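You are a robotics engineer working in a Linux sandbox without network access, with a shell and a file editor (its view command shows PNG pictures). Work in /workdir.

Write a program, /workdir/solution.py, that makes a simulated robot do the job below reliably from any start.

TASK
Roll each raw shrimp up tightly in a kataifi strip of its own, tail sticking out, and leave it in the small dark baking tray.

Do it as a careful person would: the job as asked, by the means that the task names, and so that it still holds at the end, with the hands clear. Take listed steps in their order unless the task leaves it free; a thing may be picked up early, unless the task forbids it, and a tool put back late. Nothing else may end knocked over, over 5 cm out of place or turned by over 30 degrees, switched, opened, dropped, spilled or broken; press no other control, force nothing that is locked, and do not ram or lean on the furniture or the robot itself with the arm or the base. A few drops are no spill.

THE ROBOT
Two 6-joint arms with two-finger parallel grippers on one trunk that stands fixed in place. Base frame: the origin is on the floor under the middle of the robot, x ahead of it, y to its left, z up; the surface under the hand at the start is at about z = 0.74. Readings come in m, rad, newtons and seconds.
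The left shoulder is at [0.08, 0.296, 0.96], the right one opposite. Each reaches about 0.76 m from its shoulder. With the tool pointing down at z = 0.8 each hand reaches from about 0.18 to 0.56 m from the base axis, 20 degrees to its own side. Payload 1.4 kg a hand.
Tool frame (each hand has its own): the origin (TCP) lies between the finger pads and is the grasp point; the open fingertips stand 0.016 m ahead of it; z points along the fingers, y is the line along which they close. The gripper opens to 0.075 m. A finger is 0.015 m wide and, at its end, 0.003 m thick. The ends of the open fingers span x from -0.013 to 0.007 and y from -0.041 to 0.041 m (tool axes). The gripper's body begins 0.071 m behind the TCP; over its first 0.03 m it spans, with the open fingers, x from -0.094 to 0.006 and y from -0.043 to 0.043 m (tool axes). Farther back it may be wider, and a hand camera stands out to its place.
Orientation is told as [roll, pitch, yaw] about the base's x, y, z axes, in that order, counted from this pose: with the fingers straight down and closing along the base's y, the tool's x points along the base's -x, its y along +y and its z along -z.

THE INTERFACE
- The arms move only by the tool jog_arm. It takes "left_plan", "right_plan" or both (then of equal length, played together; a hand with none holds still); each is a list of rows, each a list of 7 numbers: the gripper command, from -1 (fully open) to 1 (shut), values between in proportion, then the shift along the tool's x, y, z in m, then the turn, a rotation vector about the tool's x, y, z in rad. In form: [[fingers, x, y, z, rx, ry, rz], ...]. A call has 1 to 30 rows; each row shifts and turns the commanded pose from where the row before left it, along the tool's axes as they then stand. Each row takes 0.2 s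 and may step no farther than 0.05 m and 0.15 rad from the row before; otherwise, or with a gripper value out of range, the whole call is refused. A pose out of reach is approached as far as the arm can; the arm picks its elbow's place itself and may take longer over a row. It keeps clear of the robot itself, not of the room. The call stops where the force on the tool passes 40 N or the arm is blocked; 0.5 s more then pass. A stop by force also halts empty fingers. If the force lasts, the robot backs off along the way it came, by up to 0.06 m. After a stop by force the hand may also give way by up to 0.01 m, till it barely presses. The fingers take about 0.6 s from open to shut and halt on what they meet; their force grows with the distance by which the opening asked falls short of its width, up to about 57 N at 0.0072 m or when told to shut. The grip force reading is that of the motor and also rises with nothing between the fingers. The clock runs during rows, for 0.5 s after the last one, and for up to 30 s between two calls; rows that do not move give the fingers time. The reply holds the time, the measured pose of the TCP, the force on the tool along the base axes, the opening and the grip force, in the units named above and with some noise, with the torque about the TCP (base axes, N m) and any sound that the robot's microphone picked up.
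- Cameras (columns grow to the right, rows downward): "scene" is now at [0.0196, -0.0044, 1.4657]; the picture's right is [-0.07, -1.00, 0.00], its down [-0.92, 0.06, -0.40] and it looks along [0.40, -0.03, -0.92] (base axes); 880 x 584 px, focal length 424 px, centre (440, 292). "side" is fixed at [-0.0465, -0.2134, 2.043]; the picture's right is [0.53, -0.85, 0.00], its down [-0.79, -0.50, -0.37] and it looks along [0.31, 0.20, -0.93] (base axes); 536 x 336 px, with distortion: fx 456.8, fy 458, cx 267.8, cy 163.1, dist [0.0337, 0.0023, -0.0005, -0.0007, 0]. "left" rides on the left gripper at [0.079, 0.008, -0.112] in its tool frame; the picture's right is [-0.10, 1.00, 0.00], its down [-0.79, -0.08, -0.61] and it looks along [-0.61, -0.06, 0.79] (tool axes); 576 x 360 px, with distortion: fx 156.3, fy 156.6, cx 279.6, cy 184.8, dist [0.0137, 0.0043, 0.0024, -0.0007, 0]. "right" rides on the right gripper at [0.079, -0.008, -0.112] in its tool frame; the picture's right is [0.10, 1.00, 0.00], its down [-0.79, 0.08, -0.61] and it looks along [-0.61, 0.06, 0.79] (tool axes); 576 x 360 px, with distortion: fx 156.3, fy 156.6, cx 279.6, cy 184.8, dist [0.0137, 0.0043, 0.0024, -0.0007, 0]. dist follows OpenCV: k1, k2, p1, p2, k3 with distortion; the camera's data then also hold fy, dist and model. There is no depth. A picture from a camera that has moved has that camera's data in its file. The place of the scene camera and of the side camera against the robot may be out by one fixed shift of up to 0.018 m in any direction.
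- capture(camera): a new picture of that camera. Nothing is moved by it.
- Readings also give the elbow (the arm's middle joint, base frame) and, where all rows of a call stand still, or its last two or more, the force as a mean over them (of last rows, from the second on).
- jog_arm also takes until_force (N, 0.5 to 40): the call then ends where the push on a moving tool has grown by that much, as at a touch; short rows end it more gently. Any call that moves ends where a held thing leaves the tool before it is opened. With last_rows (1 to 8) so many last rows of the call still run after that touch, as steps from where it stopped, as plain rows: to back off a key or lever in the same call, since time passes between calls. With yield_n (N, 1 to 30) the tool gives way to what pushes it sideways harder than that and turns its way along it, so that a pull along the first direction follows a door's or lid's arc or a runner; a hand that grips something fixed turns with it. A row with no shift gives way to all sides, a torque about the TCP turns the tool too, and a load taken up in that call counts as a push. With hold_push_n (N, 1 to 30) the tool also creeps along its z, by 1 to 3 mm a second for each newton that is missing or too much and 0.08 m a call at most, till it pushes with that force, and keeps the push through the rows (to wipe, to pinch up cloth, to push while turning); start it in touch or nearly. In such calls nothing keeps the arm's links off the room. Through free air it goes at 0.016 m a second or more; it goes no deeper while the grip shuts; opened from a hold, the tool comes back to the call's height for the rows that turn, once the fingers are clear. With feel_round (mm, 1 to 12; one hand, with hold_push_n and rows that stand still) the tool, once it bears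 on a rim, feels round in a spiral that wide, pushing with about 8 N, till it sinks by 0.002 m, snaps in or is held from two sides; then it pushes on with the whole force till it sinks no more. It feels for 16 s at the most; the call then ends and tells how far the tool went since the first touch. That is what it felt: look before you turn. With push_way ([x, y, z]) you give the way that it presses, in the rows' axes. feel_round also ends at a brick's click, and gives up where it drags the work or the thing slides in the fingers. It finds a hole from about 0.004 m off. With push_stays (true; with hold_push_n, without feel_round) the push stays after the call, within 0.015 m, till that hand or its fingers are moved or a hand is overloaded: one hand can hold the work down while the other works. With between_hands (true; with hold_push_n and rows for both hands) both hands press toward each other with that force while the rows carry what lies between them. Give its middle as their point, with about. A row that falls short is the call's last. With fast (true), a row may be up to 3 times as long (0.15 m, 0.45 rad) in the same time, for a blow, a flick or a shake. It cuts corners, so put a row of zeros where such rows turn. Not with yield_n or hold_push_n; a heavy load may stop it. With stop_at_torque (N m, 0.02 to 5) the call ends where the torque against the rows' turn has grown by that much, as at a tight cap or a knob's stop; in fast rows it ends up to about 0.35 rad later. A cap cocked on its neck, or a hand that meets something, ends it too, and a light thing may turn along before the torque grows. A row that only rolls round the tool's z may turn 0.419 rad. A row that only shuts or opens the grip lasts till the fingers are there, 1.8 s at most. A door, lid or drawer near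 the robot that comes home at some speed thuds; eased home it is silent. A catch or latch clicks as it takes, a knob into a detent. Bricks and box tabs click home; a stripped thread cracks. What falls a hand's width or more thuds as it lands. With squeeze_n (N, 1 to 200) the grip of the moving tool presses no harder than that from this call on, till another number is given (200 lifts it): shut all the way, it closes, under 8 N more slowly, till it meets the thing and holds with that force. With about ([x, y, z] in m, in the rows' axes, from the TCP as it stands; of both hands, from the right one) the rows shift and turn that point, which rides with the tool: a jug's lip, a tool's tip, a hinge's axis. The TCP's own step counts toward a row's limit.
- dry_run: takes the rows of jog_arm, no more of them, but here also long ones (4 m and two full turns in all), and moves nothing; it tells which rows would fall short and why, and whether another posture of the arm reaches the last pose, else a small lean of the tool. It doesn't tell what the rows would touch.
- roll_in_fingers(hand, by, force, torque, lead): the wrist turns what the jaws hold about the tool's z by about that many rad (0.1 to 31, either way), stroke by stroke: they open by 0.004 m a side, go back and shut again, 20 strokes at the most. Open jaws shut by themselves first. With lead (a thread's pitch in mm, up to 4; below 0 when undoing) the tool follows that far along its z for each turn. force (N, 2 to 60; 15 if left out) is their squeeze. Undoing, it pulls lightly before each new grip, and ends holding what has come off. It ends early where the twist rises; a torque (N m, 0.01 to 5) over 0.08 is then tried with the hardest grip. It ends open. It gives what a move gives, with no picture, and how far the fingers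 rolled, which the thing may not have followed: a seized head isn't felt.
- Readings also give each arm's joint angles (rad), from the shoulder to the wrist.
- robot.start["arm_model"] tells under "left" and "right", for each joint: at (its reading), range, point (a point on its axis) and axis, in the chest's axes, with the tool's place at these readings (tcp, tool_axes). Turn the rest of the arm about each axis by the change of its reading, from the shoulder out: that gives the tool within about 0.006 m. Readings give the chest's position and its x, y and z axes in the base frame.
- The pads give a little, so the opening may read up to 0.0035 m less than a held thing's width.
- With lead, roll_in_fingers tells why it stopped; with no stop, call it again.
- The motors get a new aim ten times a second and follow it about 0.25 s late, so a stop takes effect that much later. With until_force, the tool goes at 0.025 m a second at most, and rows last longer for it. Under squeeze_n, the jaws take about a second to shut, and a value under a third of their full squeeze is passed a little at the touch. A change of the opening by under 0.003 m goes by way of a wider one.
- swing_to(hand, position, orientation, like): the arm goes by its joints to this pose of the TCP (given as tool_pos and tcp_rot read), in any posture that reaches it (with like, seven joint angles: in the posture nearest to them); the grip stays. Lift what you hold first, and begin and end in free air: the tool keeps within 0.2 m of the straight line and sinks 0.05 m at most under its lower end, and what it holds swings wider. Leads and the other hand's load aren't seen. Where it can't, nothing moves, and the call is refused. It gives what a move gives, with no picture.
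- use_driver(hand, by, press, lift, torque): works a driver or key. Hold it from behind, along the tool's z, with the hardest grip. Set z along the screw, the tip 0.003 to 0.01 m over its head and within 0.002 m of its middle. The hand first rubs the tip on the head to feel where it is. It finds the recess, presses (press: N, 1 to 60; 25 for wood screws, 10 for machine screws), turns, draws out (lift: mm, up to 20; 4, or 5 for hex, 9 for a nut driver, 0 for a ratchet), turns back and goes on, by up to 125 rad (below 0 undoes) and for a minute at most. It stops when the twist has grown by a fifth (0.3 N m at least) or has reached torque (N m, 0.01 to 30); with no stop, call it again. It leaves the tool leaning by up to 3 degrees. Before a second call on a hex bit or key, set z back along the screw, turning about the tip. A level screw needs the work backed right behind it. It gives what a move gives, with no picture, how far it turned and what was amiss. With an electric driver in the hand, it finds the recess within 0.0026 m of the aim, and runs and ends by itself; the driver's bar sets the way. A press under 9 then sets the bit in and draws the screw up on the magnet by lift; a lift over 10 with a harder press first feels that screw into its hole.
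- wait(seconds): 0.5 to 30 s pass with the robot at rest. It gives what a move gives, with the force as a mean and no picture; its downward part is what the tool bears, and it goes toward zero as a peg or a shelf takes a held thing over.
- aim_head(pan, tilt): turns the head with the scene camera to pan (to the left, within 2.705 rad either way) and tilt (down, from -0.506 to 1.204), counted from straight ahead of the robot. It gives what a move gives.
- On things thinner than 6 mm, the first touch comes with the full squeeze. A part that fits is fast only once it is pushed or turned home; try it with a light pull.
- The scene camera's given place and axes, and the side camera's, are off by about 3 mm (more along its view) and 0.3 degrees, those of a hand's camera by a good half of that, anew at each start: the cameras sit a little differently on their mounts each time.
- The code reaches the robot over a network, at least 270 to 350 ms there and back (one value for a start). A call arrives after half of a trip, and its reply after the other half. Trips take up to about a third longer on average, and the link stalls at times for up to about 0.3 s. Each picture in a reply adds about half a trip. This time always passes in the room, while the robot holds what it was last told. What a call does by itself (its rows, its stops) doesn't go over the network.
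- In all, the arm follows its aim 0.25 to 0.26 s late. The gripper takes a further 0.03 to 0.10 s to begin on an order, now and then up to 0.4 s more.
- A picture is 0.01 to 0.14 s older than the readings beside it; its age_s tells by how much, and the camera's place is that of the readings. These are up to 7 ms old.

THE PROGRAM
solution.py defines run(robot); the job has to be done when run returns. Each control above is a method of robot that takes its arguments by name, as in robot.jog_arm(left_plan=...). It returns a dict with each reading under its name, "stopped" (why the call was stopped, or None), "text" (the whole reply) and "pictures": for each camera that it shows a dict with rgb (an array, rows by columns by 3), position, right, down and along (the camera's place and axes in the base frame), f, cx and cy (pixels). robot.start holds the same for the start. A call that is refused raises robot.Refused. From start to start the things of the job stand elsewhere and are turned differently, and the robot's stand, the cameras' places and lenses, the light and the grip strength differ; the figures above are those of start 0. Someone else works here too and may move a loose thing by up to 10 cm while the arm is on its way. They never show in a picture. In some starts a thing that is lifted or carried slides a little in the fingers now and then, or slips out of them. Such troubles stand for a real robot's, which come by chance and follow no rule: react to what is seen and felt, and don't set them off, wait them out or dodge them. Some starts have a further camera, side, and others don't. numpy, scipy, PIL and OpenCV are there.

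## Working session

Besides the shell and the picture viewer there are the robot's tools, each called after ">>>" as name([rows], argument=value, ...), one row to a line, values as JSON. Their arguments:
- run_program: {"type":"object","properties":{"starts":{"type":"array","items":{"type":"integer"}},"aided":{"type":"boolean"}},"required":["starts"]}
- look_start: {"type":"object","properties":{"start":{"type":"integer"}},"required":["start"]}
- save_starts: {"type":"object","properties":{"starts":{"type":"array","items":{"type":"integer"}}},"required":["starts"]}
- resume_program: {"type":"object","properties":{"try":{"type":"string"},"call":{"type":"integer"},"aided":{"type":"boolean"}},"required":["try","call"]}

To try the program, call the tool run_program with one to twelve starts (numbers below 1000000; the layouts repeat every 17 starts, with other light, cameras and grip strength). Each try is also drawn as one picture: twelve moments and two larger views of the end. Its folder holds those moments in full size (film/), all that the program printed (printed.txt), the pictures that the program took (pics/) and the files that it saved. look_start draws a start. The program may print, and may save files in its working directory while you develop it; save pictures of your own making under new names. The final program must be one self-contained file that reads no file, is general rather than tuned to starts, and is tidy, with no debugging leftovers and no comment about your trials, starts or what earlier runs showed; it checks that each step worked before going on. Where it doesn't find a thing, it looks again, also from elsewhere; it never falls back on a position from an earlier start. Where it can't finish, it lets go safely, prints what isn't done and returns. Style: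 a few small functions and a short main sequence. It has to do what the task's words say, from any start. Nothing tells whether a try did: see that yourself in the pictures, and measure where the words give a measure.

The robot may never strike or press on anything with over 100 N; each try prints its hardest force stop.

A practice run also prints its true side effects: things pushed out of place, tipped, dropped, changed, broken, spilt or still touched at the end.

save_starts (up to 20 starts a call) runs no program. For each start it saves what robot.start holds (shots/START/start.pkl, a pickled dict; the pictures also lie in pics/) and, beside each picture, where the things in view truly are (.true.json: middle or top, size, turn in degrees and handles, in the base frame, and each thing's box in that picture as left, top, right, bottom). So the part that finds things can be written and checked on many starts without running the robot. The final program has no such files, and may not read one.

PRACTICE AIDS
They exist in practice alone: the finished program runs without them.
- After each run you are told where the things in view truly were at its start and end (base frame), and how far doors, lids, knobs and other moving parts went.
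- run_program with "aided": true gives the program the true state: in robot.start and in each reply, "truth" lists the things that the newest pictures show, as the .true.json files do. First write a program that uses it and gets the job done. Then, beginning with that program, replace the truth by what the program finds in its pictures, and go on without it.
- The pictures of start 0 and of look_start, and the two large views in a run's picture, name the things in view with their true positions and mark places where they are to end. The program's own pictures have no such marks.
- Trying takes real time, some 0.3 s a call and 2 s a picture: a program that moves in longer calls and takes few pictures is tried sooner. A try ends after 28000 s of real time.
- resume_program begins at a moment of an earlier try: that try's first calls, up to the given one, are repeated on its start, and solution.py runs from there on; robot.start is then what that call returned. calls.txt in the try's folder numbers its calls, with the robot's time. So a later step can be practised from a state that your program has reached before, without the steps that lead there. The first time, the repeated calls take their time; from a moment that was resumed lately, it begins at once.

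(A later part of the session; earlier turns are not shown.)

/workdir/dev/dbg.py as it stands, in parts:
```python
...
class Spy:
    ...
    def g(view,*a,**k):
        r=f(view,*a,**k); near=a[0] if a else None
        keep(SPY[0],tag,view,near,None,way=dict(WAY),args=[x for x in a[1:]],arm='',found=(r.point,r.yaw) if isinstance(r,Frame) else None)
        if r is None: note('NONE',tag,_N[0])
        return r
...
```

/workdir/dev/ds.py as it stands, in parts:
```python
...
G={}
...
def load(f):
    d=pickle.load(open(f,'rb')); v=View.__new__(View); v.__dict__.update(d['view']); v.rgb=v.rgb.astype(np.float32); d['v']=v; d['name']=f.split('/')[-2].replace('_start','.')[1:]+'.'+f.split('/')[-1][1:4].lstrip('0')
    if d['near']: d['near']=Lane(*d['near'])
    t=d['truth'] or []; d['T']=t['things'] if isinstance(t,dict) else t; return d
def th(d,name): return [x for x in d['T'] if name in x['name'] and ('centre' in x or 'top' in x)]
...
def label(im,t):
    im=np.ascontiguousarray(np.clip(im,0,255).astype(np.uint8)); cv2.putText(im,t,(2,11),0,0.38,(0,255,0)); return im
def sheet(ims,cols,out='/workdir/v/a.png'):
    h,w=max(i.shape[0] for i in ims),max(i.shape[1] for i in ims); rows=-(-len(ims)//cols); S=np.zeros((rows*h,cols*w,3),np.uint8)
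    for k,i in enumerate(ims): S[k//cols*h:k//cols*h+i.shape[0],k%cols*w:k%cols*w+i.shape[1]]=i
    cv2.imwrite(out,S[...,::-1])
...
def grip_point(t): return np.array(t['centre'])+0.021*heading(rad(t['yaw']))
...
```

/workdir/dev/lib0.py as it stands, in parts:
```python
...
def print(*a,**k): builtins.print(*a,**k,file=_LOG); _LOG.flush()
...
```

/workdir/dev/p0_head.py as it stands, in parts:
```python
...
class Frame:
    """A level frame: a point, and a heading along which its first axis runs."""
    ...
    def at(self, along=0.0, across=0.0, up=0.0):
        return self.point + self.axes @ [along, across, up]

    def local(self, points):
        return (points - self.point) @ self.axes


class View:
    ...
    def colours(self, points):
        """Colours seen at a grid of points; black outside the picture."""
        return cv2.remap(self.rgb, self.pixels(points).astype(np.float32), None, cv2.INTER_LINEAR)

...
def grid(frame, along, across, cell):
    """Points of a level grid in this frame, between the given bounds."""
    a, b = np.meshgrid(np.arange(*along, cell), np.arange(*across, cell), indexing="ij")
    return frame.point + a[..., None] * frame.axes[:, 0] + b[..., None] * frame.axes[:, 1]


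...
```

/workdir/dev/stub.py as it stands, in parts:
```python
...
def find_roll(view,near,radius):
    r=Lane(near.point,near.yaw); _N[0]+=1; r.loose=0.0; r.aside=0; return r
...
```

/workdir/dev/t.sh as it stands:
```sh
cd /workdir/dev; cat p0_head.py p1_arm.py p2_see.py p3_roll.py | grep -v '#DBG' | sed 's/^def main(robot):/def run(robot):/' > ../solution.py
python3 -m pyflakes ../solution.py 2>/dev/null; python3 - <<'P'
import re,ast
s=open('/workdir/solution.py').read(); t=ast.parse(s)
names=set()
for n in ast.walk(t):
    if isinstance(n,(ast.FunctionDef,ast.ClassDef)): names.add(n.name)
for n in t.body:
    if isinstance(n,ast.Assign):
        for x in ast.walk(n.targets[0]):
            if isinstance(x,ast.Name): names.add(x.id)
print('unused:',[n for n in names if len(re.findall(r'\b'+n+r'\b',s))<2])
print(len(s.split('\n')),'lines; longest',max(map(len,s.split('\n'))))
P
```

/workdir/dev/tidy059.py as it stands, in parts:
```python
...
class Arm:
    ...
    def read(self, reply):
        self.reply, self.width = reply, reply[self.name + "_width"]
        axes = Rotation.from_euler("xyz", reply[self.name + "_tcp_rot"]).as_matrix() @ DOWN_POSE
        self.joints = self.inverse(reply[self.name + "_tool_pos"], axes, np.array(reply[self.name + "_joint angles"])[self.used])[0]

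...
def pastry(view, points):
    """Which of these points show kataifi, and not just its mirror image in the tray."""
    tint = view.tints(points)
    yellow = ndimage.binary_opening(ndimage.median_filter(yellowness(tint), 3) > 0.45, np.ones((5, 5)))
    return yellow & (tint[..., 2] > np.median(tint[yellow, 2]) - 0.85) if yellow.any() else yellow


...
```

```bash
cd /workdir/dev; head -c 29000 p3_roll.py
```

```text
# ---------------------------------------------------------------- getting ready

class Lane(Frame):
    """A line on the board or in the tray along which a roll runs."""

    def sense(self, arm):
        """Which way round this arm's hand closes along the lane."""
        return 1 if np.sin(self.yaw + arm.side * np.pi / 4) > 0 else -1

    def hand(self, arm, along=0.0, up=0.0, tilt=0.0, depth=0.0, across=0.0, lean=LEANS[0]):
        """Pose of a hand that closes along the lane, tilted forward, with its fingertips depth past the point."""
        sense = self.sense(arm)
        point = self.at(along - depth * np.sin(tilt), across, up - depth * np.cos(tilt))
        return pose(point, wrapped(self.yaw - sense * np.pi / 2), sense * tilt, lean)

    def back_finger(self, arm, along, up, tilt, opening, lean=LEANS[0]):
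        """The same, told by the tip of the finger that trails."""
        return self.hand(arm, along + opening / 2 * np.cos(tilt), up - opening / 2 * np.sin(tilt), tilt, lean=lean)


class Bench:
    """Both arms, the head camera, and the board as it was last seen."""

    def __init__(self, robot):
        self.robot, self.board = robot, None
        self.left, self.right = Arm(robot, "left"), Arm(robot, "right")

    def park(self, *arms):
        """Lift these hands and put them aside, out of the head camera's view of the work."""
        for arm in arms:
            beside = arm.side * self.board.point[1] + 0.34 if self.board else 0
            aside = pose([0.31, arm.side * max(0.30, beside), 0.98], 0)
            if arm.place[2] < BOARD_Z + 0.05:
                arm.move(raised(arm.place, 0.04), free=True)
            if not np.allclose(arm.place, aside, atol=0.02):
                arm.travel(aside)

    def other(self, arm):
        return self.right if arm is self.left else self.left

    def easiest(self, poses, what, leans=LEANS, enough=EASY_ELBOW):
        """The arm and the first lean with which the elbow is bent enough in these poses, or else most; they are a function of the arm."""
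        def ease(choice):
            return min(choice[1].ease(*leaning(poses(choice[1]), choice[0])), enough)

        nearer = self.left if poses(self.left)[0][1] > 0 else self.right
        lean, arm = max(product(leans, (nearer, self.other(nearer))), key=ease)
        if not ease((lean, arm)):
            raise Stuck(what + " is out of reach")
        return arm, lean

    def survey(self, find, trouble):
        """What find makes of a picture of the whole counter; the head turns for further looks if need be."""
        self.park(self.right, self.left)
        for pan, tilt in HEAD_TURNS:
            self.robot.aim_head(pan=pan, tilt=tilt)
            view = View(self.robot.capture(camera="scene")["pictures"]["scene"])
            board = find_board(view)
            self.board = board or self.board
            if found := board and find(view, board):
                return found
        raise Stuck(trouble)


def need(found, trouble):
    if found is None:
        raise Stuck(trouble)
    return found


def calibrate(arm, board, strips):
    """Learn the arm's errors from close views of the board's outline and a touch on it. False if too little fits."""
    arm.error[:], arm.sightings, fitting = 0, [], 0
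    for up, tilt, least in ((0.11, 0, 0), (0.05, 20, 15), (0.05, -35, 0), (0.04, 0, 0)):
        for lean in rad(np.arange(least, 40, 5)):
            point = board.at(0, arm.side * (0.135 - 0.076 * np.cos(lean) - 0.128 * np.sin(lean)))
            point[0] = max(board.point[0] - 0.115, np.clip(board.point[0], 0.30, 0.36)) - 0.1 * np.sin(rad(min(tilt, 0)))
            place = Lane(point, board.yaw).hand(arm, 0, up, rad(tilt), lean=lean)
            if arm.reaches(place):
                arm.travel(place, 0.02)
                fitting += arm.learn_from(arm.look(), board)
                break
    arm.white = strip_white(arm.sightings[0][1], strips)
    spot = Lane(board.at(np.clip(0.37 - board.point[0], -0.09, 0.04)), board.yaw).hand(arm)
    spot[5] = need(arm.least_lean(spot), "the board is out of reach")
    arm.move(raised(spot, 0.04), free=True)
    too_high = arm.feel(spot) - BOARD_Z
    arm.error[8] -= too_high
    arm.place[2] -= too_high
    note('cal', arm.name, fitting, np.degrees(arm.error[:6]).round(1), (arm.error[6:9] * 1000).round(1), 'high %.1f' % (1000 * too_high), arm.white.round(2)) #DBG
    return fitting > 200 and abs(too_high) < 0.012


def get_ready(bench):
    """Calibrate both arms on the board. Returns True."""
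    def both_strips(view, board):
        return strips if len(strips := find_strips(view, board)) == 2 else None

    strips = bench.survey(both_strips, "the two strips are not to be seen")
    for _ in range(3):
        board, good = bench.board, True
        for arm in (bench.left, bench.right):
            good &= calibrate(arm, board, strips)
            bench.park(arm)
        strips = bench.survey(both_strips, "the two strips are not to be seen")
        if good and np.abs(board_corners(board) - board_corners(bench.board)).max() < 0.006:
            break
    else:
        raise Stuck("the hands' cameras do not agree with the board")
    return True


# ---------------------------------------------------------------- bringing a strip within easy reach

def look_at_end(arm, lane, tilt, lean):
    """The lane from the strip's end as it is seen from close by."""
    arm.travel(lane.hand(arm, 0.01, 0.05, tilt, lean=lean), OPEN)
    return need(arm.seek(find_end, lane), "the strip's end is not to be seen")


def scoop_end(arm, lane, edge, tilt, lean):
    """Pinch the end that overhangs the board from below, this far along it. True if it is held."""
    opening = min(0.02 / np.sin(-tilt), OPEN)
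    finger = partial(lane.back_finger, arm, tilt=tilt, lean=lean)
    arm.move(finger(-0.007, 0.01, opening=opening), opening=opening, free=True)
    arm.move(*[finger(along, up, opening=opening) for along, up in ((-0.007, -0.008), (edge, -0.008), (edge, 0.005))], step=0.004)
    widths = np.linspace(opening, PINCH, int(opening / 0.005))
    arm.move(*[finger(edge, 0.009 - 0.004 * width / opening, opening=width) for width in widths], opening=widths)
    return arm.width > PINCH + 0.0003


def draw_near(bench, near, by, tilt):
    """Take the strip by its near end and draw it so far toward the robot. False if that end cannot be taken."""
    arm, lean = bench.easiest(lambda arm: [near.hand(arm, 0.003, 0, tilt)], "the strip's near end", np.sort(LEANS)[1:])
    for deepest in (0.007, 0.009, 0.011):
        near = look_at_end(arm, near, tilt, lean)
        overhang = box_outline(BOARD_SIZE, *bench.board.local(near.point)[:2])
        if overhang < 0.007:
            break
        held = scoop_end(arm, near, min(overhang - 0.005, deepest), tilt, lean)
        goal = max((near.hand(arm, 0.025 - by, 0.06, last, lean=lean) for last in (tilt, rad(-18), 0)), key=arm.ease)
        note('draw', arm.name, 'by %.0f W%.1f' % (1000 * by, 1000 * arm.width), np.degrees([tilt, *goal[3:]]).round()) #DBG
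        if held:
            arm.move(near.hand(arm, 0.01, 0.035, tilt, lean=lean), goal, step=0.01, thin=True)
        arm.grip(0.03)
        arm.move(raised(arm.place, 0.05), free=True)
        if held:
            return True
    return False


def ready_strip(bench):
    """The lane from the far end of the rightmost strip, which is first drawn near if that end lies too far off."""
    strip = bench.survey(find_strips, "no strip is to be seen")[0]
    yaw = wrapped(strip.yaw, np.pi)
    near, far = (Lane(strip.point - way * STRIP_LENGTH / 2 * heading(yaw), yaw + (way < 0) * np.pi) for way in (1, -1))
    by = min(far.point[0] - EASY_END, bench.board.local(far.point)[0] + BOARD_SIZE[0] / 2 - FLAP - 0.03)
    tilts = [tilt for tilt, arm in product(SCOOP_TILTS, (bench.left, bench.right)) if arm.reaches(near.hand(arm, 0.003, 0, tilt, lean=rad(5)))]
    if by < 0.045 or not tilts or not draw_near(bench, near, by, tilts[0]):
        return far
    lane = bench.survey(lambda view, _: find_end(view, Lane(far.at(by / 2), far.yaw), by / 2 + 0.03), "the strip's end is not to be seen")
    note('drawn', (far.local(lane.point)[:2] * 1000).round()) #DBG
    return lane


# ---------------------------------------------------------------- laying a shrimp on its strip

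def on_board(point):
    return point[2] > BOARD_Z - 0.005


def grasp_pose(arm, shrimp, leans):
    """The most upright pose across this shrimp that the arm reaches, or None."""
    def strain(place):
        return 1.5 * abs(place[4]) + abs(place[5] - LEANS[0]) - 0.07 * np.cos(place[3] - arm.place[3])

    places = [pose(shrimp.point, wrapped(shrimp.yaw + flip), tilt, lean)
              for flip, tilt, lean in product((0, np.pi), rad(np.arange(-40, 41, 10)), leans)]
    return next((place for place in sorted(places, key=strain) if arm.reaches(place, raised(place, 0.07))), None)


def pick_shrimp(arm, shrimp, leans, swing, opening):
    """Look closely at the shrimp and lift it. Returns the hand's lean and the shrimp's heading against it, or None."""
    for look in range(5):
        if shrimp is None or (place := grasp_pose(arm, shrimp, leans)) is None:
            return None
        if look and np.linalg.norm((place - arm.place)[:2]) < 0.015 and np.cos(place[3] - arm.place[3]) > 0.9:
            break
        arm.travel(raised(place, 0.06), OPEN)
        shrimp = find_shrimp(arm.look(), shrimp, swing)
    else:
        return None
    arm.move(raised(place, 0.035), opening=opening, free=True)
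    if on_board(place):
        landing = place[2] = BOARD_Z + STRIP_THICK / 2
        arm.move(raised(place, arm.corner(place) + 0.015), free=True)
    else:
        landing = arm.feel(place)
        place[2] = min(landing, place[2] + 0.002)
    note('pick', arm.name, np.degrees(place[3:]).round(), 'floor %.1f' % (1000 * (landing - shrimp.point[2])), end=' ') #DBG
    if landing < place[2] + 0.011:
        lowest = max(GRIP_HEIGHT, landing - place[2] + arm.corner(place) + 0.001)
        for height in lowest + np.arange(0, 0.007, 0.002):     # a finger that has caught the dish's rim too is drawn up past it
            arm.move(raised(place, height), step=0.005)
            arm.grip(0, GENTLE)
            note('z%.1f w%.1f' % (1000 * (arm.true_place(arm.joints)[2] - place[2]), 1000 * arm.width), end=' ') #DBG
            if arm.width < BARE_WIDTH:
                break
        else:
            arm.grip(opening)
    arm.move(raised(place, 0.07), step=0.015)
    note('w%.1f' % (1000 * arm.width)) #DBG
    by_the_tail = arm.width < 0.0185
    return (place[5], shrimp.yaw - place[3] + np.pi * by_the_tail) if arm.holds() else None


def put_shrimp(arm, place):
    """Let the held shrimp go just over the surface under this pose. False if it was lost on the way."""
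    place = raised(place, GRIP_HEIGHT + 0.0035)
    arm.travel(raised(place, 0.045))
    if not arm.holds():
        return False
    arm.move(raised(place, 0.012), free=True)
    arm.move(place, step=0.004)
    tell_put(arm, place) #DBG
    let_go(arm, raised(place, 0.025), raised(place, 0.05), opening=OPEN)
    tell_put(arm, place, '\n') #DBG
    return True


def let_go(arm, *places, opening):
    """Open a little, draw the fingers off what they held, then open wide on the way to the last pose."""
    narrow = arm.width + 0.008
    arm.grip(narrow)
    arm.move(*places, opening=[narrow, opening], step=[0.008, 0.02], swing=0.14, free=True)


def spare_spot(arm, layer, board, lean):
    """The pose on the board in which one arm best leaves a shrimp for the laying arm, and the ease of both with it."""
    def ease(place):
        taking = max(layer.ease(*leaning([place], other)) for other in LEANS[:3:2])
        return min(arm.ease(place), max(taking, rad(1)))

    places = [pose(board.at(along, across), board.yaw, 0, lean) for across in (0.0, 0.115) for along in (-0.06, -0.03, 0.0, 0.03, -0.085)]
    place = max(places, key=ease)
    return place, ease(place)


def well_laid(lane, shrimp):
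    along, across, _ = lane.local(shrimp.point)
    return abs(along - FLAP) < 0.0055 and abs(across) < 0.007 and abs(np.cos(shrimp.yaw - lane.yaw)) < 0.14


def lay_shrimp(bench, lane, shrimp=None):
    """Lay a shrimp across the strip, a flap's length from its end. Returns the lane and the shrimp as they then lie.

    A shrimp from the dish is first put on the bare board, where it can be gripped truly."""
    def across_strip(arm, lean=LEANS[0]):
        return [lane.hand(arm, FLAP, STRIP_THICK + up, lean=lean) for up in (0, 0.06)]

    missed = []
    for attempt in range(14):
        layer, swing = bench.easiest(across_strip, "the strip")[0], 45 if shrimp else 90
        if shrimp is None:
            shrimps = bench.survey(find_bare_shrimps, "no shrimp is to be seen")
            shrimp = max(shrimps, key=lambda one: one[0] + 0.15 * on_board(one[1].point)
                         - 0.06 * sum(np.linalg.norm(one[1].point - spot) < 0.03 for spot in missed))[1]
        arm = layer if on_board(shrimp.point) and grasp_pose(layer, shrimp, ANY_LEANS) is not None else bench.left
        direct = [lean for lean in ANY_LEANS[ANY_LEANS < rad(26)] if on_board(shrimp.point) and arm.ease(*across_strip(arm, lean)) > rad(35)]
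        leans = direct
        for least in rad([35, 0]):
            if grasp_pose(arm, shrimp, leans) is None:
                leans = [lean for lean in ANY_LEANS if spare_spot(arm, layer, bench.board, lean)[1] > least]
        bench.park(bench.other(arm))
        missed.append(shrimp.point)
        grip, shrimp = pick_shrimp(arm, shrimp, leans, swing, (0.038, 0.032)[attempt % 2]), None
        if grip is None:
            continue
        lean, twist = grip
        place = across_strip(arm, lean)[0] if lean in direct else spare_spot(arm, layer, bench.board, lean)[0]
        if arm.place[0] > place[0]:        # come back first, clear of what stands behind the board
            arm.move(np.r_[place[0], arm.place[1:]], step=0.03, free=True)
        if not put_shrimp(arm, place):
            continue
        view = arm.look()
        shrimp = find_shrimp(view, Frame(place[:3], place[3] + twist), 45)
        if lean in direct:
            end = find_end(view, lane) or arm.seek(find_end, lane)
            lane, shrimp = (end, shrimp) if end else (ready_strip(bench), None)
            tell(arm, lane, 'laid %s' % (shrimp and (lane.local(shrimp.point)[:2] * 1000).round())) #DBG
            if shrimp and well_laid(lane, shrimp):
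                return lane, shrimp
    raise Stuck("the shrimp will not lie across its strip")


# ---------------------------------------------------------------- folding the flap over it

def pinch_end(arm, lane, lean):
    """Hold the flat end down with the leading finger and push it up into a loop with the other. True if the loop is held."""
    def finger(up, opening):
        tilt = max(-np.arcsin(0.0015 / (min(opening, BITE) + 0.003)), PINCH_TILT)
        return lane.back_finger(arm, BITE - opening, up, tilt, opening, lean)

    widths = np.linspace(BITE + 0.008, DOUBLE_PINCH, 9)
    arm.move(finger(0.02, widths[0]), opening=widths[0], free=True)
    floor = arm.feel(finger(0.0, widths[0])) - lane.point[2] + 0.0075 * np.sin(lean)
    path = [finger(floor, width) for width in widths]
    arm.move(*path, opening=widths, thin=True)
    note('pinch floor %.1f' % (1000 * floor)) #DBG
    if arm.width > DOUBLE_PINCH + 0.0005:
        return True
    tell(arm, lane, 'REJECT W%.1f' % (1000 * arm.width)) #DBG
    arm.move(*path[-2::-1], finger(0.03, widths[0]), opening=[*widths[-2::-1], widths[0]], thin=True)
    tell(arm, lane, 'raised') #DBG
    return False


def flap_path(arm, lane, along, lean=0.0, slant=0.0):
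    """Poses that carry the pinched end up over the shrimp, which lies this far along the strip, and at this slant.

    They end before the strip would be creased outward at the fingertips."""
    radius, path = SHRIMP_RADIUS + STRIP_THICK / 2, []
    for angle, tilt in zip(rad(np.linspace(25, 135, 11)), np.r_[PINCH_TILT, np.linspace(PINCH_TILT, FOLD_TILT, 10)]):
        free = along - BITE - radius * angle - 0.002
        ahead = along - radius * np.sin(angle) - free * np.cos(angle)
        path.append(lane.hand(arm, ahead, radius * (1 - np.cos(angle)) + free * np.sin(angle) + 0.003,
                              tilt, 0, slant * (ahead - BITE), lean))
    return path


def wipe_path(arm, roll, lean=0.0):
    """Poses in which the trailing finger strokes the flap down the shrimp's front, with the openings WIPE_OPENINGS."""
    path = ((0.014, 0.032, 25), (0.017, 0.021, 10), (0.0175, 0.011, 10), (0.024, 0.018, 10), (0.024, 0.04, 10))
    return [roll.back_finger(arm, along, up, rad(tilt), opening, lean) for (along, up, tilt), opening in zip(path, WIPE_OPENINGS)]


def smooth_back(arm, roll, lean):
    """Sweep a flap that has not stayed over the shrimp back down onto the board."""
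    path = ((0.022, 0.05), (0.022, 0.03), (-0.012, 0.03), (-0.022, 0.02), (-0.026, 0.007), (-FLAP - 0.015, 0.006), (-FLAP - 0.015, 0.04))
    arm.move(*[roll.hand(arm, along, up, rad(10), lean=lean) for along, up in path], opening=[0.004] * len(path), step=0.008)


def fold_flap(bench, lane, shrimp):
    """Fold the strip's end over the shrimp. Returns a lane that starts under the shrimp, or None if it has to be laid anew."""
    along, slant = lane.local(shrimp.point)[0], wrapped(shrimp.yaw - lane.yaw - np.pi / 2, np.pi)

    def poses(arm):
        return [lane.hand(arm, BITE / 2, 0, PINCH_TILT), *flap_path(arm, lane, along)[::-3], *wipe_path(arm, Lane(lane.at(along), lane.yaw))[:3]]

    arm, lean = bench.easiest(poses, "the strip's end", np.sort(LEANS), rad(42))
    bench.park(bench.other(arm))
    for _ in range(4):
        lane = look_at_end(arm, lane, 0, lean)
        seen = arm.seek(find_shrimp, shrimp, 30)
        note('again', seen and (shrimp.local(seen.point)[:2] * 1000).round(), seen and np.degrees(wrapped(seen.yaw - shrimp.yaw)).round()) #DBG
        if seen is None or np.linalg.norm(shrimp.local(seen.point)[:2]) > 0.02 or np.cos(seen.yaw - shrimp.yaw) < 0.97:
            return None
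        if pinch_end(arm, lane, lean):
            break
    else:
        raise Stuck("the strip's end cannot be pinched up")
    tell(arm, lane, 'held %s %d %d over0 W%.1f' % (arm.name, round(np.degrees(PINCH_TILT)), round(np.degrees(lean)), 1000 * arm.width)) #DBG
    arm.move(*flap_path(arm, lane, along, lean, slant), step=0.008, swing=0.1, thin=True)
    tell(arm, lane, 'wrapped 40 W%.1f S%d' % (1000 * arm.width, round(np.degrees(slant)))) #DBG
    arm.grip(0.012)
    roll = Lane(lane.at(along), lane.yaw + slant)
    arm.move(*wipe_path(arm, roll, lean), opening=WIPE_OPENINGS, step=0.005, swing=0.1)
    arm.move(roll.hand(arm, 0, 0.06, lean=lean), opening=OPEN, swing=0.12, free=True)
    tell(arm, lane, 'folded') #DBG
    side_view(arm, roll, 'fold') #DBG
    seen = arm.seek(find_roll, roll, FOLD_RADIUS)
    if seen and roll.local(seen.point)[0] > -0.025:
        return seen
    smooth_back(arm, roll, lean)
    tell(arm, lane, 'raised') #DBG


# ---------------------------------------------------------------- carrying and winding

def pinch_sleeve(hand, arm, tilt):
    """Push the slack out of the fold from behind, then close on the shrimp in it. Returns the roll's radius, or None."""
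    def finger(along, up, opening):
        return hand(along + opening / 2 * np.cos(tilt), up - opening / 2 * np.sin(tilt), tilt)

    low = max(FOLD_RADIUS - CARRY_DEPTH + FOLD_RADIUS * np.sin(tilt), 0.003)
    arm.move(finger(-0.024, 0.045, 0.056), opening=0.056, free=True)
    arm.move(finger(-0.024, low + 0.006, 0.056), finger(-0.022, low, 0.056), finger(-0.011, low, 0.048), finger(-0.011, low, 0.033),
             opening=[0.056, 0.056, 0.048, 0.033], step=[0.008, 0.003, 0.003, 0.003])
    return arm.width / 2 + 0.001 if arm.grip(0, GENTLE) > WRAPPED_WIDTH else None


def carry_legs(arm, roll, goal, tilts, lean, aside=0.0):
    """Poses that take a roll, lift it till its loose end hangs, bring it over the goal, and lay that end out."""
    start, end = partial(roll.hand, arm, lean=lean), partial(goal.hand, arm, lean=lean)
    loose = STRIP_LENGTH - FLAP
    return ([start(-0.03, 0, tilts[0]), start(-0.03, 0.06, tilts[0]), start(0.02, 0.05, tilts[0])],
            [start(0.03, loose + 0.025, tilts[1])],
            [end(loose + 0.03, loose + 0.04, tilts[2], across=aside)],
            [end(0.055, 0.045, tilts[3], across=aside / 4), end(0.014, 0.025, tilts[3]), end(0, 0.013, tilts[3])])


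def plan_carry(arm, roll, goal, last_tilts):
    """The tilts for the four legs and the lean with which the arm best carries this roll, and its strain; or None."""
    for least, lean in product(rad([42, 1]), LEANS):
        tilts = []
        for leg, choices in enumerate((*CARRY_TILTS, last_tilts)):
            easy = (tilt for tilt in rad(choices) if arm.ease(*carry_legs(arm, roll, goal, [tilt] * 4, lean)[leg]) > least)
            tilts.append(next(easy, None))
            if tilts[-1] is None:
                break
        else:
            return tilts, lean, max(lean, LEANS[0]) - least / 2


def carry_roll(arm, roll, goal, tail_side, last_tilts, aside=0.0):
    """Take the folded shrimp by its sleeve and set it down at the start of the goal lane, with its loose end laid out."""
    tilts, lean, _ = need(plan_carry(arm, roll, goal, last_tilts), "the roll cannot be carried within reach")
    goal = Lane(goal.at(across=tail_side * TAILWARD), goal.yaw)
    behind = roll.hand(arm, -0.03, 0, tilts[0], lean=lean)
    arm.travel(raised(behind, 0.06), 0.004)
    roll.point[2] = arm.feel(behind)
    note('carry', arm.name, np.degrees([*tilts, lean]).round(), 'floor %.1f' % (1000 * (roll.point[2] - BOARD_Z))) #DBG
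    arm.move(raised(behind, 0.045))
    for _ in range(4):
        arm.move(roll.hand(arm, 0, 0.06, tilts[0], lean=lean), opening=OPEN, free=True)
        roll = need(arm.seek(find_roll, roll, FOLD_RADIUS), "the folded shrimp is not to be seen")
        roll.point = roll.at(across=tail_side * TAILWARD)
        taking, lifting, hanging, laying = carry_legs(arm, roll, goal, tilts, lean, tail_side * aside)
        radius = pinch_sleeve(partial(roll.hand, arm, lean=lean), arm, tilts[0])
        tell(arm, roll, 'pinched') #DBG
        if radius and arm.move(taking[-1], *lifting) and arm.holds():
            break
        arm.grip(0.04)
    else:
        raise Stuck("the folded shrimp cannot be lifted")
    for _ in range(3):
        if arm.travel(*hanging):
            break
    if arm.width < WRAPPED_WIDTH:
        raise Stuck("the folded shrimp slipped out of the fingers")
    arm.move(*laying[:2], free=True, step=[0.014, 0.01])
    tell(arm, goal, 'over') #DBG
    if arm.width < WRAPPED_WIDTH:          # it has slipped out over its goal, where the next step looks for it
        return
    hand = partial(goal.hand, arm, tilt=tilts[3], lean=lean)
    up = radius + 0.003 + 0.009 * abs(np.sin(tilts[3]))
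    arm.move(hand(0.004, up + 0.004, depth=CARRY_DEPTH), hand(0, up, depth=CARRY_DEPTH), step=0.004)
    tell(arm, goal, 'down') #DBG
    let_go(arm, hand(0, up, depth=-0.018), hand(0, radius, depth=-0.035), opening=0.06)
    tell(arm, goal, 'left') #DBG
    side_view(arm, goal, 'left') #DBG


def hand_over(bench, roll, seat, tail_side):
    """Turn the roll with the left hand so that it lies across the board, where the right one can take it to its seat."""
    left, right, board = bench.left, bench.right, bench.board
    yaw = wrapped(roll.yaw + np.pi / 2)
    goals = [Lane(board.at(max(along, 0.33 - board.point[0])) - back * heading(yaw), yaw)
             for along in (-0.06, -0.085) for back in (0.02, 0.05, 0.08, -0.01, -0.04)]

    def strain(goal):
        plans = plan_carry(left, roll, goal, PASSING_TILTS), plan_carry(right, goal, seat, SETTING_TILTS)
        return np.inf if None in plans else plans[0][2] + plans[1][2] + plans[1][0][0] - plans[1][0][3]

    goal = min(goals, key=strain)
    bench.park(right)
    carry_roll(left, roll, goal, tail_side, PASSING_TILTS)
    bench.park(left)
    return goal


def wall_lane(tray, yaw, middle):
    """The lane that leaves a side wall of the tray with about this heading and has the tray's middle so far across."""
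    yaw = tray.yaw + np.pi / 2 * np.sign(np.sin(yaw - tray.yaw))
    return Lane(Frame(tray.point, yaw).at(-TRAY_INSIDE[1] / 2, -middle), yaw)


def choose_wall(bench, yaw, tail_side, end):
    """A lane from the side wall of the tray that suits the right hand's hold on a roll with this heading, near one end."""
    tray = bench.survey(find_tray, "the tray is not to be seen")
    sense = np.sign(np.sin(yaw - Lane(tray.point, yaw).hand(bench.right)[3]))
    room = TRAY_INSIDE[0] / 2 - 0.012 - (GRIP_TO_TAIL if tail_side * end * sense < 0 else GRIP_TO_HEAD + 0.009)
    middle = sense * max(end * room + CREEP, NEAREST_LANE - tray.point[0])
    return wall_lane(tray, sense * np.pi / 2, middle), middle


def measure_wall(arm, wall, middle):
    """The lane from the wall as it is seen and felt from close by, or None if the tray is not there."""
    lean = need(arm.least_lean(wall.hand(arm, 0.04), wall.hand(arm, 0.04, 0.06)), "the tray is out of reach")
    arm.travel(wall.hand(arm, FOLD_RADIUS, FOLD_RADIUS, LOOK_TILT, -0.06, lean=lean), 0.06)
    if (wall := arm.seek(find_wall, wall, middle)) is None:
        return None
    spot = wall.hand(arm, 0.04, lean=lean)
    arm.move(raised(spot, 0.04), opening=0.004, swing=0.12, free=True)
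    wall.point[2] = arm.feel(spot)
    note('tray floor %.1f' % (1000 * (wall.point[2] - TRAY_FLOOR_Z))) #DBG
    arm.move(raised(spot, 0.03), wall.hand(arm, FOLD_RADIUS, FOLD_RADIUS, LOOK_TILT, -0.035, lean=lean), opening=0.06, free=True)
    wall = find_wall(arm.look(), wall, middle) or wall
    arm.move(raised(arm.place, 0.03))
    return wall


def ride_over(arm, roll, radius, first, press, lean):
    """Roll forward under the leading fingertip, from this angle off the top, till both fingers can close on the roll.

    Returns how far the roll has run."""
    angles = np.linspace(first, np.pi / 2 + FIRST_TILT, 9)
    runs = radius * (angles - first)
    outs = radius + np.interp(angles, [max(first, 0) + rad(20), angles[-1]], [-press, 0.0035])
    widths = np.maximum(2 * radius * np.sin(angles - FIRST_TILT) + 0.004, 0.012)

    def finger(angle, run, out, width):
        return roll.back_finger(arm, run + out * np.sin(angle), radius + out * np.cos(angle), FIRST_TILT, -width - 0.003, lean)

    arm.move(raised(finger(first, 0, radius + 0.006, widths[0]), 0.012), opening=widths[0], swing=0.14, free=True)
    arm.move(finger(first, 0, radius + 0.004, widths[0]), *map(finger, angles, runs, outs, widths), opening=[widths[0], *widths], step=0.005)
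    return runs[-1]


def stroke(arm, wall, roll, radius, length, press, lean):
    """Roll the roll forward by about this length and bring it back to the wall. Returns its radius as felt, or None if it was missed."""
    turning = length / (radius + 0.002) - np.pi / 2
    first = np.clip(LAST_TILT - turning, rad(-20), rad(30))
    last = np.clip(turning + first, rad(20), LAST_TILT)
    hand, across = partial(roll.hand, arm, lean=lean), wall.local(roll.point)[1]
    back = partial(wall.hand, arm, across=across - np.clip(0.3 * across, -0.004, 0.004), lean=lean)
    run = ride_over(arm, roll, radius, first, press, lean)
    tell(arm, roll, '  rode %.0f' % (1000 * run)) #DBG
    if arm.grip(0, GENTLE) < WRAPPED_WIDTH:
        note('MISSED %.0f' % (1000 * arm.width)) #DBG
        let_go(arm, hand(run, radius, FIRST_TILT, -0.022), back(radius, radius, LOOK_TILT, -0.035), opening=0.06)
        return None
    radius, tilts = arm.width / 2 + 0.001, np.linspace(FIRST_TILT, last, 8)
    rolling = [hand(run + radius * (tilt - FIRST_TILT), radius + up, tilt, -0.001) for tilt, up in zip(tilts, np.linspace(0, 0.002, 8))]
    along = radius + WALL_GAP
    arm.move(*rolling[1:], raised(rolling[-1], 0.004), back(along, radius + 0.006, last, -0.001), back(along, radius + 0.0015, last, -0.001),
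             step=0.006, swing=0.2)
    tell(arm, wall, '  back') #DBG
    let_go(arm, back(along, radius, last, -0.022), back(along, radius, LOOK_TILT, -0.035), opening=0.06)
    return radius


def look_in_tray(bench, wall, middle, across, radius, lean):
    """The lane from the wall and the roll as they now lie. The roll is sought at the wall first, then farther out."""
    arm = bench.right
    for _ in range(3):
        for along, back in ((radius, 0.035), (0.05, 0.055), (0.09, 0.055), (radius, 0.065)):
            arm.move(wall.hand(arm, along, radius, LOOK_TILT, -back, across, lean), opening=0.06, free=True)
            view = arm.look()
            if (seen := find_wall(view, wall, middle)) is None:
                continue
            Lane.moved = wall.local(seen.point)[0] #DBG
            wall = Lane(seen.point, wall.yaw + 0.5 * (seen.yaw - wall.yaw)
```

```bash
cd /workdir/dev; tail -c +29001 p3_roll.py; cat v3.py
```

```text
)
            if roll := find_roll(view, Lane(wall.at(along, across), wall.yaw), radius):
                return wall, roll
        floor, across = wall.point[2], 0.0
        wall = wall_lane(bench.survey(find_tray, "the tray is not to be seen"), wall.yaw, middle)
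        wall.point[2] = floor
        arm.travel(wall.hand(arm, 0.04, 0.07, LOOK_TILT, lean=lean))
    raise Stuck("the roll is not to be seen in the tray")


def wound_up(loose, before):
    """Whether no strip is left. A short end hides under the roll, so it also counts how much there was a stroke ago."""
    return loose < 0.033 if before < 0.033 else loose < 0.022 and before < 0.055


def wind(bench, wall, middle, radius=FOLD_RADIUS, before=STRIP_LENGTH):
    """Roll forward and draw back to the wall, which keeps the roll from unwinding, until no strip is left.

    Returns the wall's lane as it was last seen."""
    arm, across, idle, missed = bench.right, 0.0, 0, 0
    lean = need(arm.least_lean(wall.hand(arm, 0.0, 0.02, FIRST_TILT), wall.hand(arm, 0.015, 0.013, LAST_TILT),
                               wall.hand(arm, 0.06, 0.013, LAST_TILT), leans=np.sort(LEANS)), "the tray is out of reach")
    note('lean %.0f' % np.degrees(lean)) #DBG
    for _ in range(14):
        wall, roll = look_in_tray(bench, wall, middle, across, radius, lean)
        tell_cycle(arm, wall, roll, Lane.moved, radius) #DBG
        if missed > 2:
            raise Stuck("the fingers keep missing the roll")
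        if wound_up(roll.loose, before):
            return need(wall if radius > LEAST_RADIUS else None, "the strip has not wound round its shrimp")
        before, idle = roll.loose, (idle + 1 if roll.loose > before - 0.006 else 0)
        along, across, _ = wall.local(roll.point)
        roll = Lane(wall.at(max(along + 0.003, radius), across), wall.yaw)
        felt = stroke(arm, wall, roll, radius, before - 0.008 + 0.008 * idle, 0.003 + 0.001 * min(idle, 2), lean)
        radius, missed = (felt, 0) if felt else (radius, missed + 1)
    raise Stuck("the strip does not wind up")


def roll_up(bench, second):
    """Lay a shrimp on the next strip, fold the strip over it, carry both to the tray and wind the rest of the strip on."""
    lane = ready_strip(bench)
    set_way(bench, lane) #DBG
    for _ in range(4):
        lane, shrimp = lay_shrimp(bench, lane)
        if roll := fold_flap(bench, lane, shrimp):
            break
    else:
        raise Stuck("the strip does not stay folded over its shrimp")
    tail_side = -np.sign(np.sin(shrimp.yaw - lane.yaw))
    for _ in range(3):
        wall, middle = choose_wall(bench, roll.yaw + second * np.pi / 2, tail_side, 1 if second else -1)
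        if wall := measure_wall(bench.right, wall, middle):
            break
    else:
        raise Stuck("the tray is not to be seen from close by")
    seat = Lane(wall.at(FOLD_RADIUS - 0.001), wall.yaw)
    if second:
        roll = hand_over(bench, roll, seat, tail_side)
    carry_roll(bench.right, roll, seat, tail_side, SETTING_TILTS, 0.01)
    wall = wind(bench, wall, middle)
    end_view(bench.right, wall) #DBG
    return wall, middle


def check_roll(bench, wall, middle):
    """Look at a finished roll once more, and wind it up again if it has come open."""
    arm = bench.right
    arm.move(raised(arm.place, 0.04), free=True)
    lean = need(arm.least_lean(wall.hand(arm, 0.04, 0.06)), "the tray is out of reach")
    arm.travel(wall.hand(arm, 0.04, 0.07, LOOK_TILT, lean=lean))
    note('check') #DBG
    wind(bench, wall, middle, ROLL_RADIUS, 0.0)


def set_down(arm):
    """Lower what this hand still holds to the height of the board, and let go."""
    arm.restart()
    if arm.holds():
        arm.travel(np.r_[arm.place[:2], BOARD_Z + 0.015, arm.place[3:]], step=0.015)
    arm.grip(0.05)


def main(robot):
    bench, finished = Bench(robot), []

    def attempt(what, step, *arguments):
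        try:
            return step(*arguments)
        except (Stuck, robot.Refused) as reason:
            print(f"Not done: {what}, since {reason}")
            note("STUCK", reason) #DBG
            set_down(bench.right)
            set_down(bench.left)

    if attempt("both rolls", get_ready, bench):
        for second in (0, 1):
            if second not in V('rolls', (0, 1)): continue #DBG
            finished.append(attempt(f"roll {second + 1}", roll_up, bench, second))
    if len(finished) == 2 and finished[0]:
        attempt("roll 1", check_roll, bench, *finished[0])
    bench.park(bench.right, bench.left)
    bench.survey(find_tray, '') #DBG
```

```bash
cd /workdir; cat dev/t_loose.py | head -50; ls runs | tail -30 | tr '\n' ' '; python3 - <<'P'
import glob,re
for d in sorted(glob.glob('/workdir/runs/05[5-8]_*')+glob.glob('/workdir/runs/060_*')):
    try: t=open(d+'/log.txt').read()
    except Exception as e: continue
    out=[]
    t=t.split('check')[0]
    for part in re.split(r'\nlean ',t)[1:]:
        cs=re.findall(r'\nc w\S+ s(\S+) l(\S+) r(\S+) T g(\S+) z\S+ a\S+ L(\S+) i(\S+) o(\S+) y(\S+)',part)
        if cs: out.append('n%d i%s>%s o%s>%s y%s r%s'%(len(cs),cs[0][5],cs[-1][5],cs[0][6],cs[-1][6],cs[-1][7],cs[-1][2]))
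    print(d.split('/')[-1],' | '.join(out))
P
```

```text
from ds import *
import re
G['Lane']=Lane; res=[]
for f in files(sys.argv[1],'roll'):
    d=load(f); n=d['near']
    if n.point[2]>0.755 or not th(d,'raw') or not th(d,'strip'): continue
    t=min(th(d,'raw'),key=lambda t:np.linalg.norm(grip_point(t)-n.point)); c=grip_point(t)
    if np.linalg.norm((c-n.point)[:2])>0.035: continue
    k=min((ends(s)[::d['way']] for s in th(d,'strip')),key=lambda k:np.linalg.norm(k[0]-c)); L=1000*((k[1]-c)@n.axes)[0]
    r=find_roll(d['v'],n,*d['args']); res.append((L,r and 1000*r.loose,d['name'],f))
res.sort(key=lambda r:r[0])
print(' '.join('%.0f/%s'%(r[0],r[1] and round(r[1])) for r in res if r[0]<40))
print([(round(r[0]),r[1] and round(r[1]),r[2]) for r in res if r[0]>=40 and (r[1] is None or abs(r[1]-r[0]-5)>10)],len(res))
058_start162 058_start163 058_start164 058_start166 058_start167 058_start169 059_start205 059_start206 059_start207 059_start210 059_start211 059_start212 059_start215 059_start216 059_start217 059_start218 059_start219 059_start220 060_start216 060_start221 060_start222 060_start223 060_start224 060_start225 060_start226 060_start227 060_start230 060_start231 060_start235 060_start245 055_start112 
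055_start115 
055_start116 
055_start118 
055_start119 
055_start122 
055_start123 
055_start127 
055_start128 
055_start129 
055_start132 
055_start133 
056_start112 
056_start115 
056_start116 
056_start118 
056_start119 
056_start122 
056_start123 
056_start127 
056_start128 
056_start129 
056_start133 
056_start136 
057_start137 
057_start138 
057_start139 
057_start140 
057_start141 
057_start142 
057_start144 
057_start145 
057_start146 
057_start149 
057_start150 
057_start152 
058_start153 n6 i4>2 o-2>11 y-0 r15.8 | n5 i8>9 o-1>3 y3 r15.9
058_start154 n5 i16>16 o-11>-1 y3 r15.3 | n7 i-2>-3 o-10>7 y2 r16.4
058_start156 n4 i-2>0 o-4>11 y1 r16.0 | n7 i4>4 o4>1 y1 r16.9
058_start158 n5 i6>5 o13>16 y4 r16.2 | n5 i0>-2 o8>1 y10 r16.5
058_start159 n7 i2>5 o-14>-3 y-4 r15.0 | n5 i1>3 o-12>-2 y-0 r15.4
058_start161 n5 i-1>-8 o-2>28 y6 r16.1
058_start162 n5 i-0>-1 o-15>-1 y7 r15.6 | n5 i9>9 o-14>-10 y-3 r16.8
058_start163 n5 i7>8 o3>-7 y-1 r15.2 | n6 i4>0 o-18>0 y10 r14.8
058_start164 n5 i6>10 o-3>7 y2 r15.6 | n5 i2>5 o-4>-4 y3 r15.6
058_start166 n5 i1>-0 o5>12 y1 r16.5 | n6 i8>7 o1>-2 y1 r15.6
058_start167 n6 i4>8 o-6>13 y2 r17.3 | n6 i-12>-23 o9>-3 y1 r16.9
058_start169 n5 i-6>-5 o-13>20 y4 r15.2 | n6 i2>3 o-21>-12 y-3 r16.4
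060_start216 n7 i-1>-17 o-17>-10 y3 r16.5 | n5 i-4>-4 o-10>7 y1 r15.8
060_start221 n6 i4>6 o-6>9 y5 r16.7 | n5 i6>7 o3>-1 y0 r16.2
060_start222 n7 i-8>-11 o12>12 y20 r16.2 | n5 i-3>-4 o2>10 y7 r16.1
060_start223 n6 i0>1 o0>14 y4 r16.1 | n6 i3>7 o-0>16 y-10 r14.5
060_start224 n6 i5>7 o-13>-7 y5 r16.1 | n5 i2>-6 o-10>1 y3 r15.7
060_start225 n5 i3>2 o17>24 y9 r16.0 | n7 i4>5 o15>14 y14 r16.0
060_start226 n7 i-2>-6 o3>15 y6 r17.2 | n5 i4>4 o-15>-10 y-0 r16.6
060_start227 n5 i2>3 o-21>-5 y-2 r14.8 | n6 i-0>-2 o-11>2 y3 r15.0
060_start230 n6 i-4>-7 o10>19 y5 r16.5 | n5 i4>3 o-23>12 y8 r16.6
060_start231 n6 i0>-2 o7>27 y12 r18.3 | n5 i-3>-3 o-19>-5 y8 r16.0
060_start235 n5 i-6>-3 o2>15 y13 r16.0 | n5 i-6>-8 o-2>7 y2 r15.5
060_start245 n6 i6>10 o-30>-0 y4 r17.2 | n7 i1>-3 o-47>-35 y-10 r14.1
```

```bash
cd /workdir; cat dev/ds.py | head -60; ls runs/060_start245 | head -20; ls runs/060_start245/*.pkl | wc -l;  ls runs/060_start245/*roll*.pkl | tail -20
```

```text
import pickle,glob,sys,numpy as np,cv2
G={}
def code(*files):
    src=''.join(open('/workdir/dev/'+f).read() for f in files); src='\n'.join(l for l in src.split('\n') if '#DBG' not in l or '#DBG2' in l); exec(src,G); return G
G['V']=lambda n,d:d
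code('p0_head.py','p1_arm.py','p2_see.py','p3_roll.py'); globals().update({k:v for k,v in G.items() if not k.startswith('__')})
np.set_printoptions(precision=1,suppress=True,linewidth=200)
def load(f):
    d=pickle.load(open(f,'rb')); v=View.__new__(View); v.__dict__.update(d['view']); v.rgb=v.rgb.astype(np.float32); d['v']=v; d['name']=f.split('/')[-2].replace('_start','.')[1:]+'.'+f.split('/')[-1][1:4].lstrip('0')
    if d['near']: d['near']=Lane(*d['near'])
    t=d['truth'] or []; d['T']=t['things'] if isinstance(t,dict) else t; return d
def th(d,name): return [x for x in d['T'] if name in x['name'] and ('centre' in x or 'top' in x)]
def files(pat,tag): return sorted(glob.glob(f'/workdir/runs/{pat}/d*_{tag}.pkl'))
def label(im,t):
    im=np.ascontiguousarray(np.clip(im,0,255).astype(np.uint8)); cv2.putText(im,t,(2,11),0,0.38,(0,255,0)); return im
def sheet(ims,cols,out='/workdir/v/a.png'):
    h,w=max(i.shape[0] for i in ims),max(i.shape[1] for i in ims); rows=-(-len(ims)//cols); S=np.zeros((rows*h,cols*w,3),np.uint8)
    for k,i in enumerate(ims): S[k//cols*h:k//cols*h+i.shape[0],k%cols*w:k%cols*w+i.shape[1]]=i
    cv2.imwrite(out,S[...,::-1])
def lane_pic(d,along=(-0.04,0.07),across=(-0.05,0.05),up=0.013,cell=0.0006,gain=1.3):
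    n=d['near']; return label(d['v'].colours(grid(Frame(n.at(up=up),n.yaw),along,across,cell)).transpose(1,0,2)[::-1]*gain,d['name'])
def grip_point(t): return np.array(t['centre'])+0.021*heading(rad(t['yaw']))
def ends(t): c=np.array(t['own_corners']); return np.array([c[:2].mean(0),c[2:].mean(0)])
def true_board(d):
    b=th(d,'board'); return Frame([*b[0]['centre'][:2],BOARD_Z],wrapped(rad(b[0]['yaw']+90),np.pi)) if b else None
_W={}
def white_for(f,arm):
    key=(f.rsplit('/',1)[0],arm)
    if key not in _W:
        ws=[]
        for g in sorted(glob.glob(key[0]+'/d*_*.pkl')):
            if 'scene' in g: continue
            d=load(g)
            if d['arm']==arm and (g.endswith('end.pkl') or g.endswith('roll.pkl')) and d['near'].point[2]>0.755:
                c=d['v'].colours(grid(d['near'],(0.09,0.14) if g.endswith('end.pkl') else (0.03,0.07),(-0.008,0.008),0.002)).reshape(-1,3); ws.append(np.median(tint_of(c),0)-STRIP_TINT)
            if len(ws)>=8: break
        _W[key]=np.median(sorted(ws,key=lambda w:abs(w[0]-0.21)+abs(w[1]-0.3)+0.2*abs(w[2]-4.45))[:2],0) if ws else np.array([0.21,0.29,4.5])
    return _W[key]
def loadw(f):
    d=load(f)
    if not hasattr(d['v'],'white') or not np.any(d['v'].white): d['v'].white=white_for(f,d['arm'])
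    return d
calls.log
calls.txt
d001_scene.pkl
d002_scene.pkl
d003_scene.pkl
d004_end.pkl
d005_scene.pkl
d006_end.pkl
d007_scene.pkl
d008_shrimp.pkl
d009_shrimp.pkl
d010_shrimp.pkl
d011_shrimp.pkl
d012_shrimp.pkl
d013_end.pkl
d014_end.pkl
d015_shrimp.pkl
d016_roll.pkl
d017_scene.pkl
d018_wall.pkl
67
runs/060_start245/d016_roll.pkl
runs/060_start245/d020_roll.pkl
runs/060_start245/d022_roll.pkl
runs/060_start245/d024_roll.pkl
runs/060_start245/d026_roll.pkl
runs/060_start245/d028_roll.pkl
runs/060_start245/d030_roll.pkl
runs/060_start245/d032_roll.pkl
runs/060_start245/d046_roll.pkl
runs/060_start245/d050_roll.pkl
runs/060_start245/d051_roll.pkl
runs/060_start245/d053_roll.pkl
runs/060_start245/d055_roll.pkl
runs/060_start245/d057_roll.pkl
runs/060_start245/d059_roll.pkl
runs/060_start245/d061_roll.pkl
runs/060_start245/d063_roll.pkl
runs/060_start245/d065_roll.pkl
runs/060_start245/d068_roll.pkl
```

```bash
cd /workdir/dev; cat > t_245.py <<'P'
from ds import *
G['Lane']=Lane
ims=[]
for k in (53,55,57,59,61,63,65):
    d=load(f'/workdir/runs/060_start245/d{k:03d}_roll.pkl'); n=d['near']; r=find_roll(d['v'],n,*d['args'])
    t=min(th(d,'raw'),key=lambda t:np.linalg.norm(grip_point(t)-n.point)); c=grip_point(t)
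    print(k, r and (n.local(r.point)*1000).round(), (n.local(c)*1000).round())
    pts=grid(Frame(n.at(up=d['args'][0]),n.yaw),(-0.06,0.06),(-0.045,0.045),0.0004)
    im=d['v'].colours(pts)*1.4
    m=pastry(d['v'],grid(Frame(n.at(up=d['args'][0]),n.yaw),(-0.06,0.06),(-0.045,0.045),0.001))
    m=cv2.resize(m.astype(np.uint8),im.shape[1::-1],interpolation=0)
    e=m-cv2.erode(m,np.ones((3,3))); im[e>0]=(255,0,0)
    ims.append(label(im,d['name']))
sheet(ims,4)
P
python3 t_245.py
```

```text
53 [-2.  8.  0.] [-6. -8. 13.]
55 [-3. -5.  0.] [ -7. -17.  14.]
57 [-17.  12.   0.] [-12. -12.  17.]
59 [-12. -27.   0.] [ -8. -25.  18.]
61 [-2.  2.  0.] [-6.  1. 22.]
63 [-13. -11.   0.] [-6.  1. 18.]
65 [-4. 12.  0.] [-2. 19. 18.]
```

View /workdir/v/a.png

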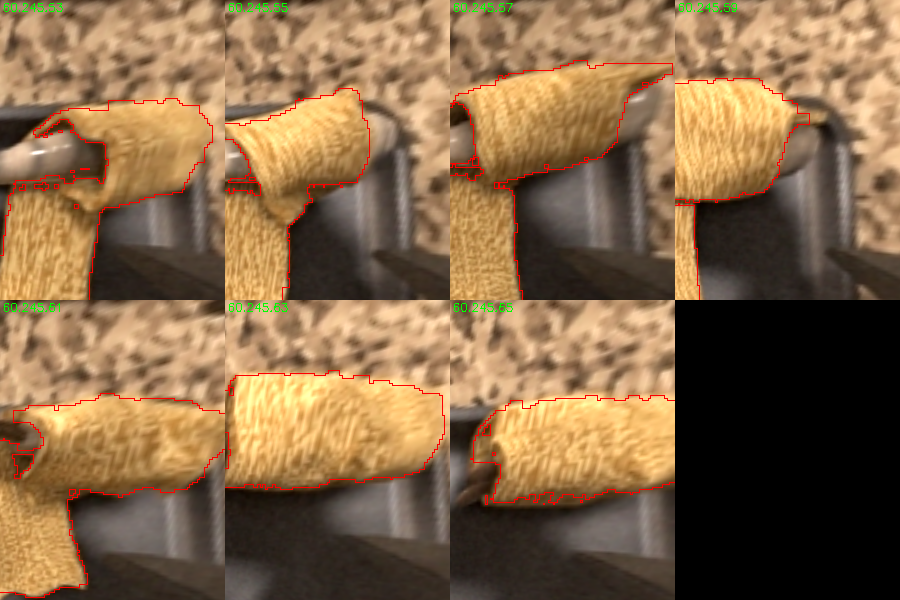

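```bash
cd /workdir/dev; sh t.sh; grep -n "DBG\|note(\|tell\|truth\|open(" ../solution.py; python3 -c "import ast;ast.parse(open('/workdir/solution.py').read())"; cp ../solution.py tidy061.py
```

```text
unused: []
1252 lines; longest 145
204:    """The values that make most misses small; spread tells how far from zero each is expected."""
611:    """A lane that starts under the wrapped shrimp close to this one, or None. It tells where the strip's free end is."""
```

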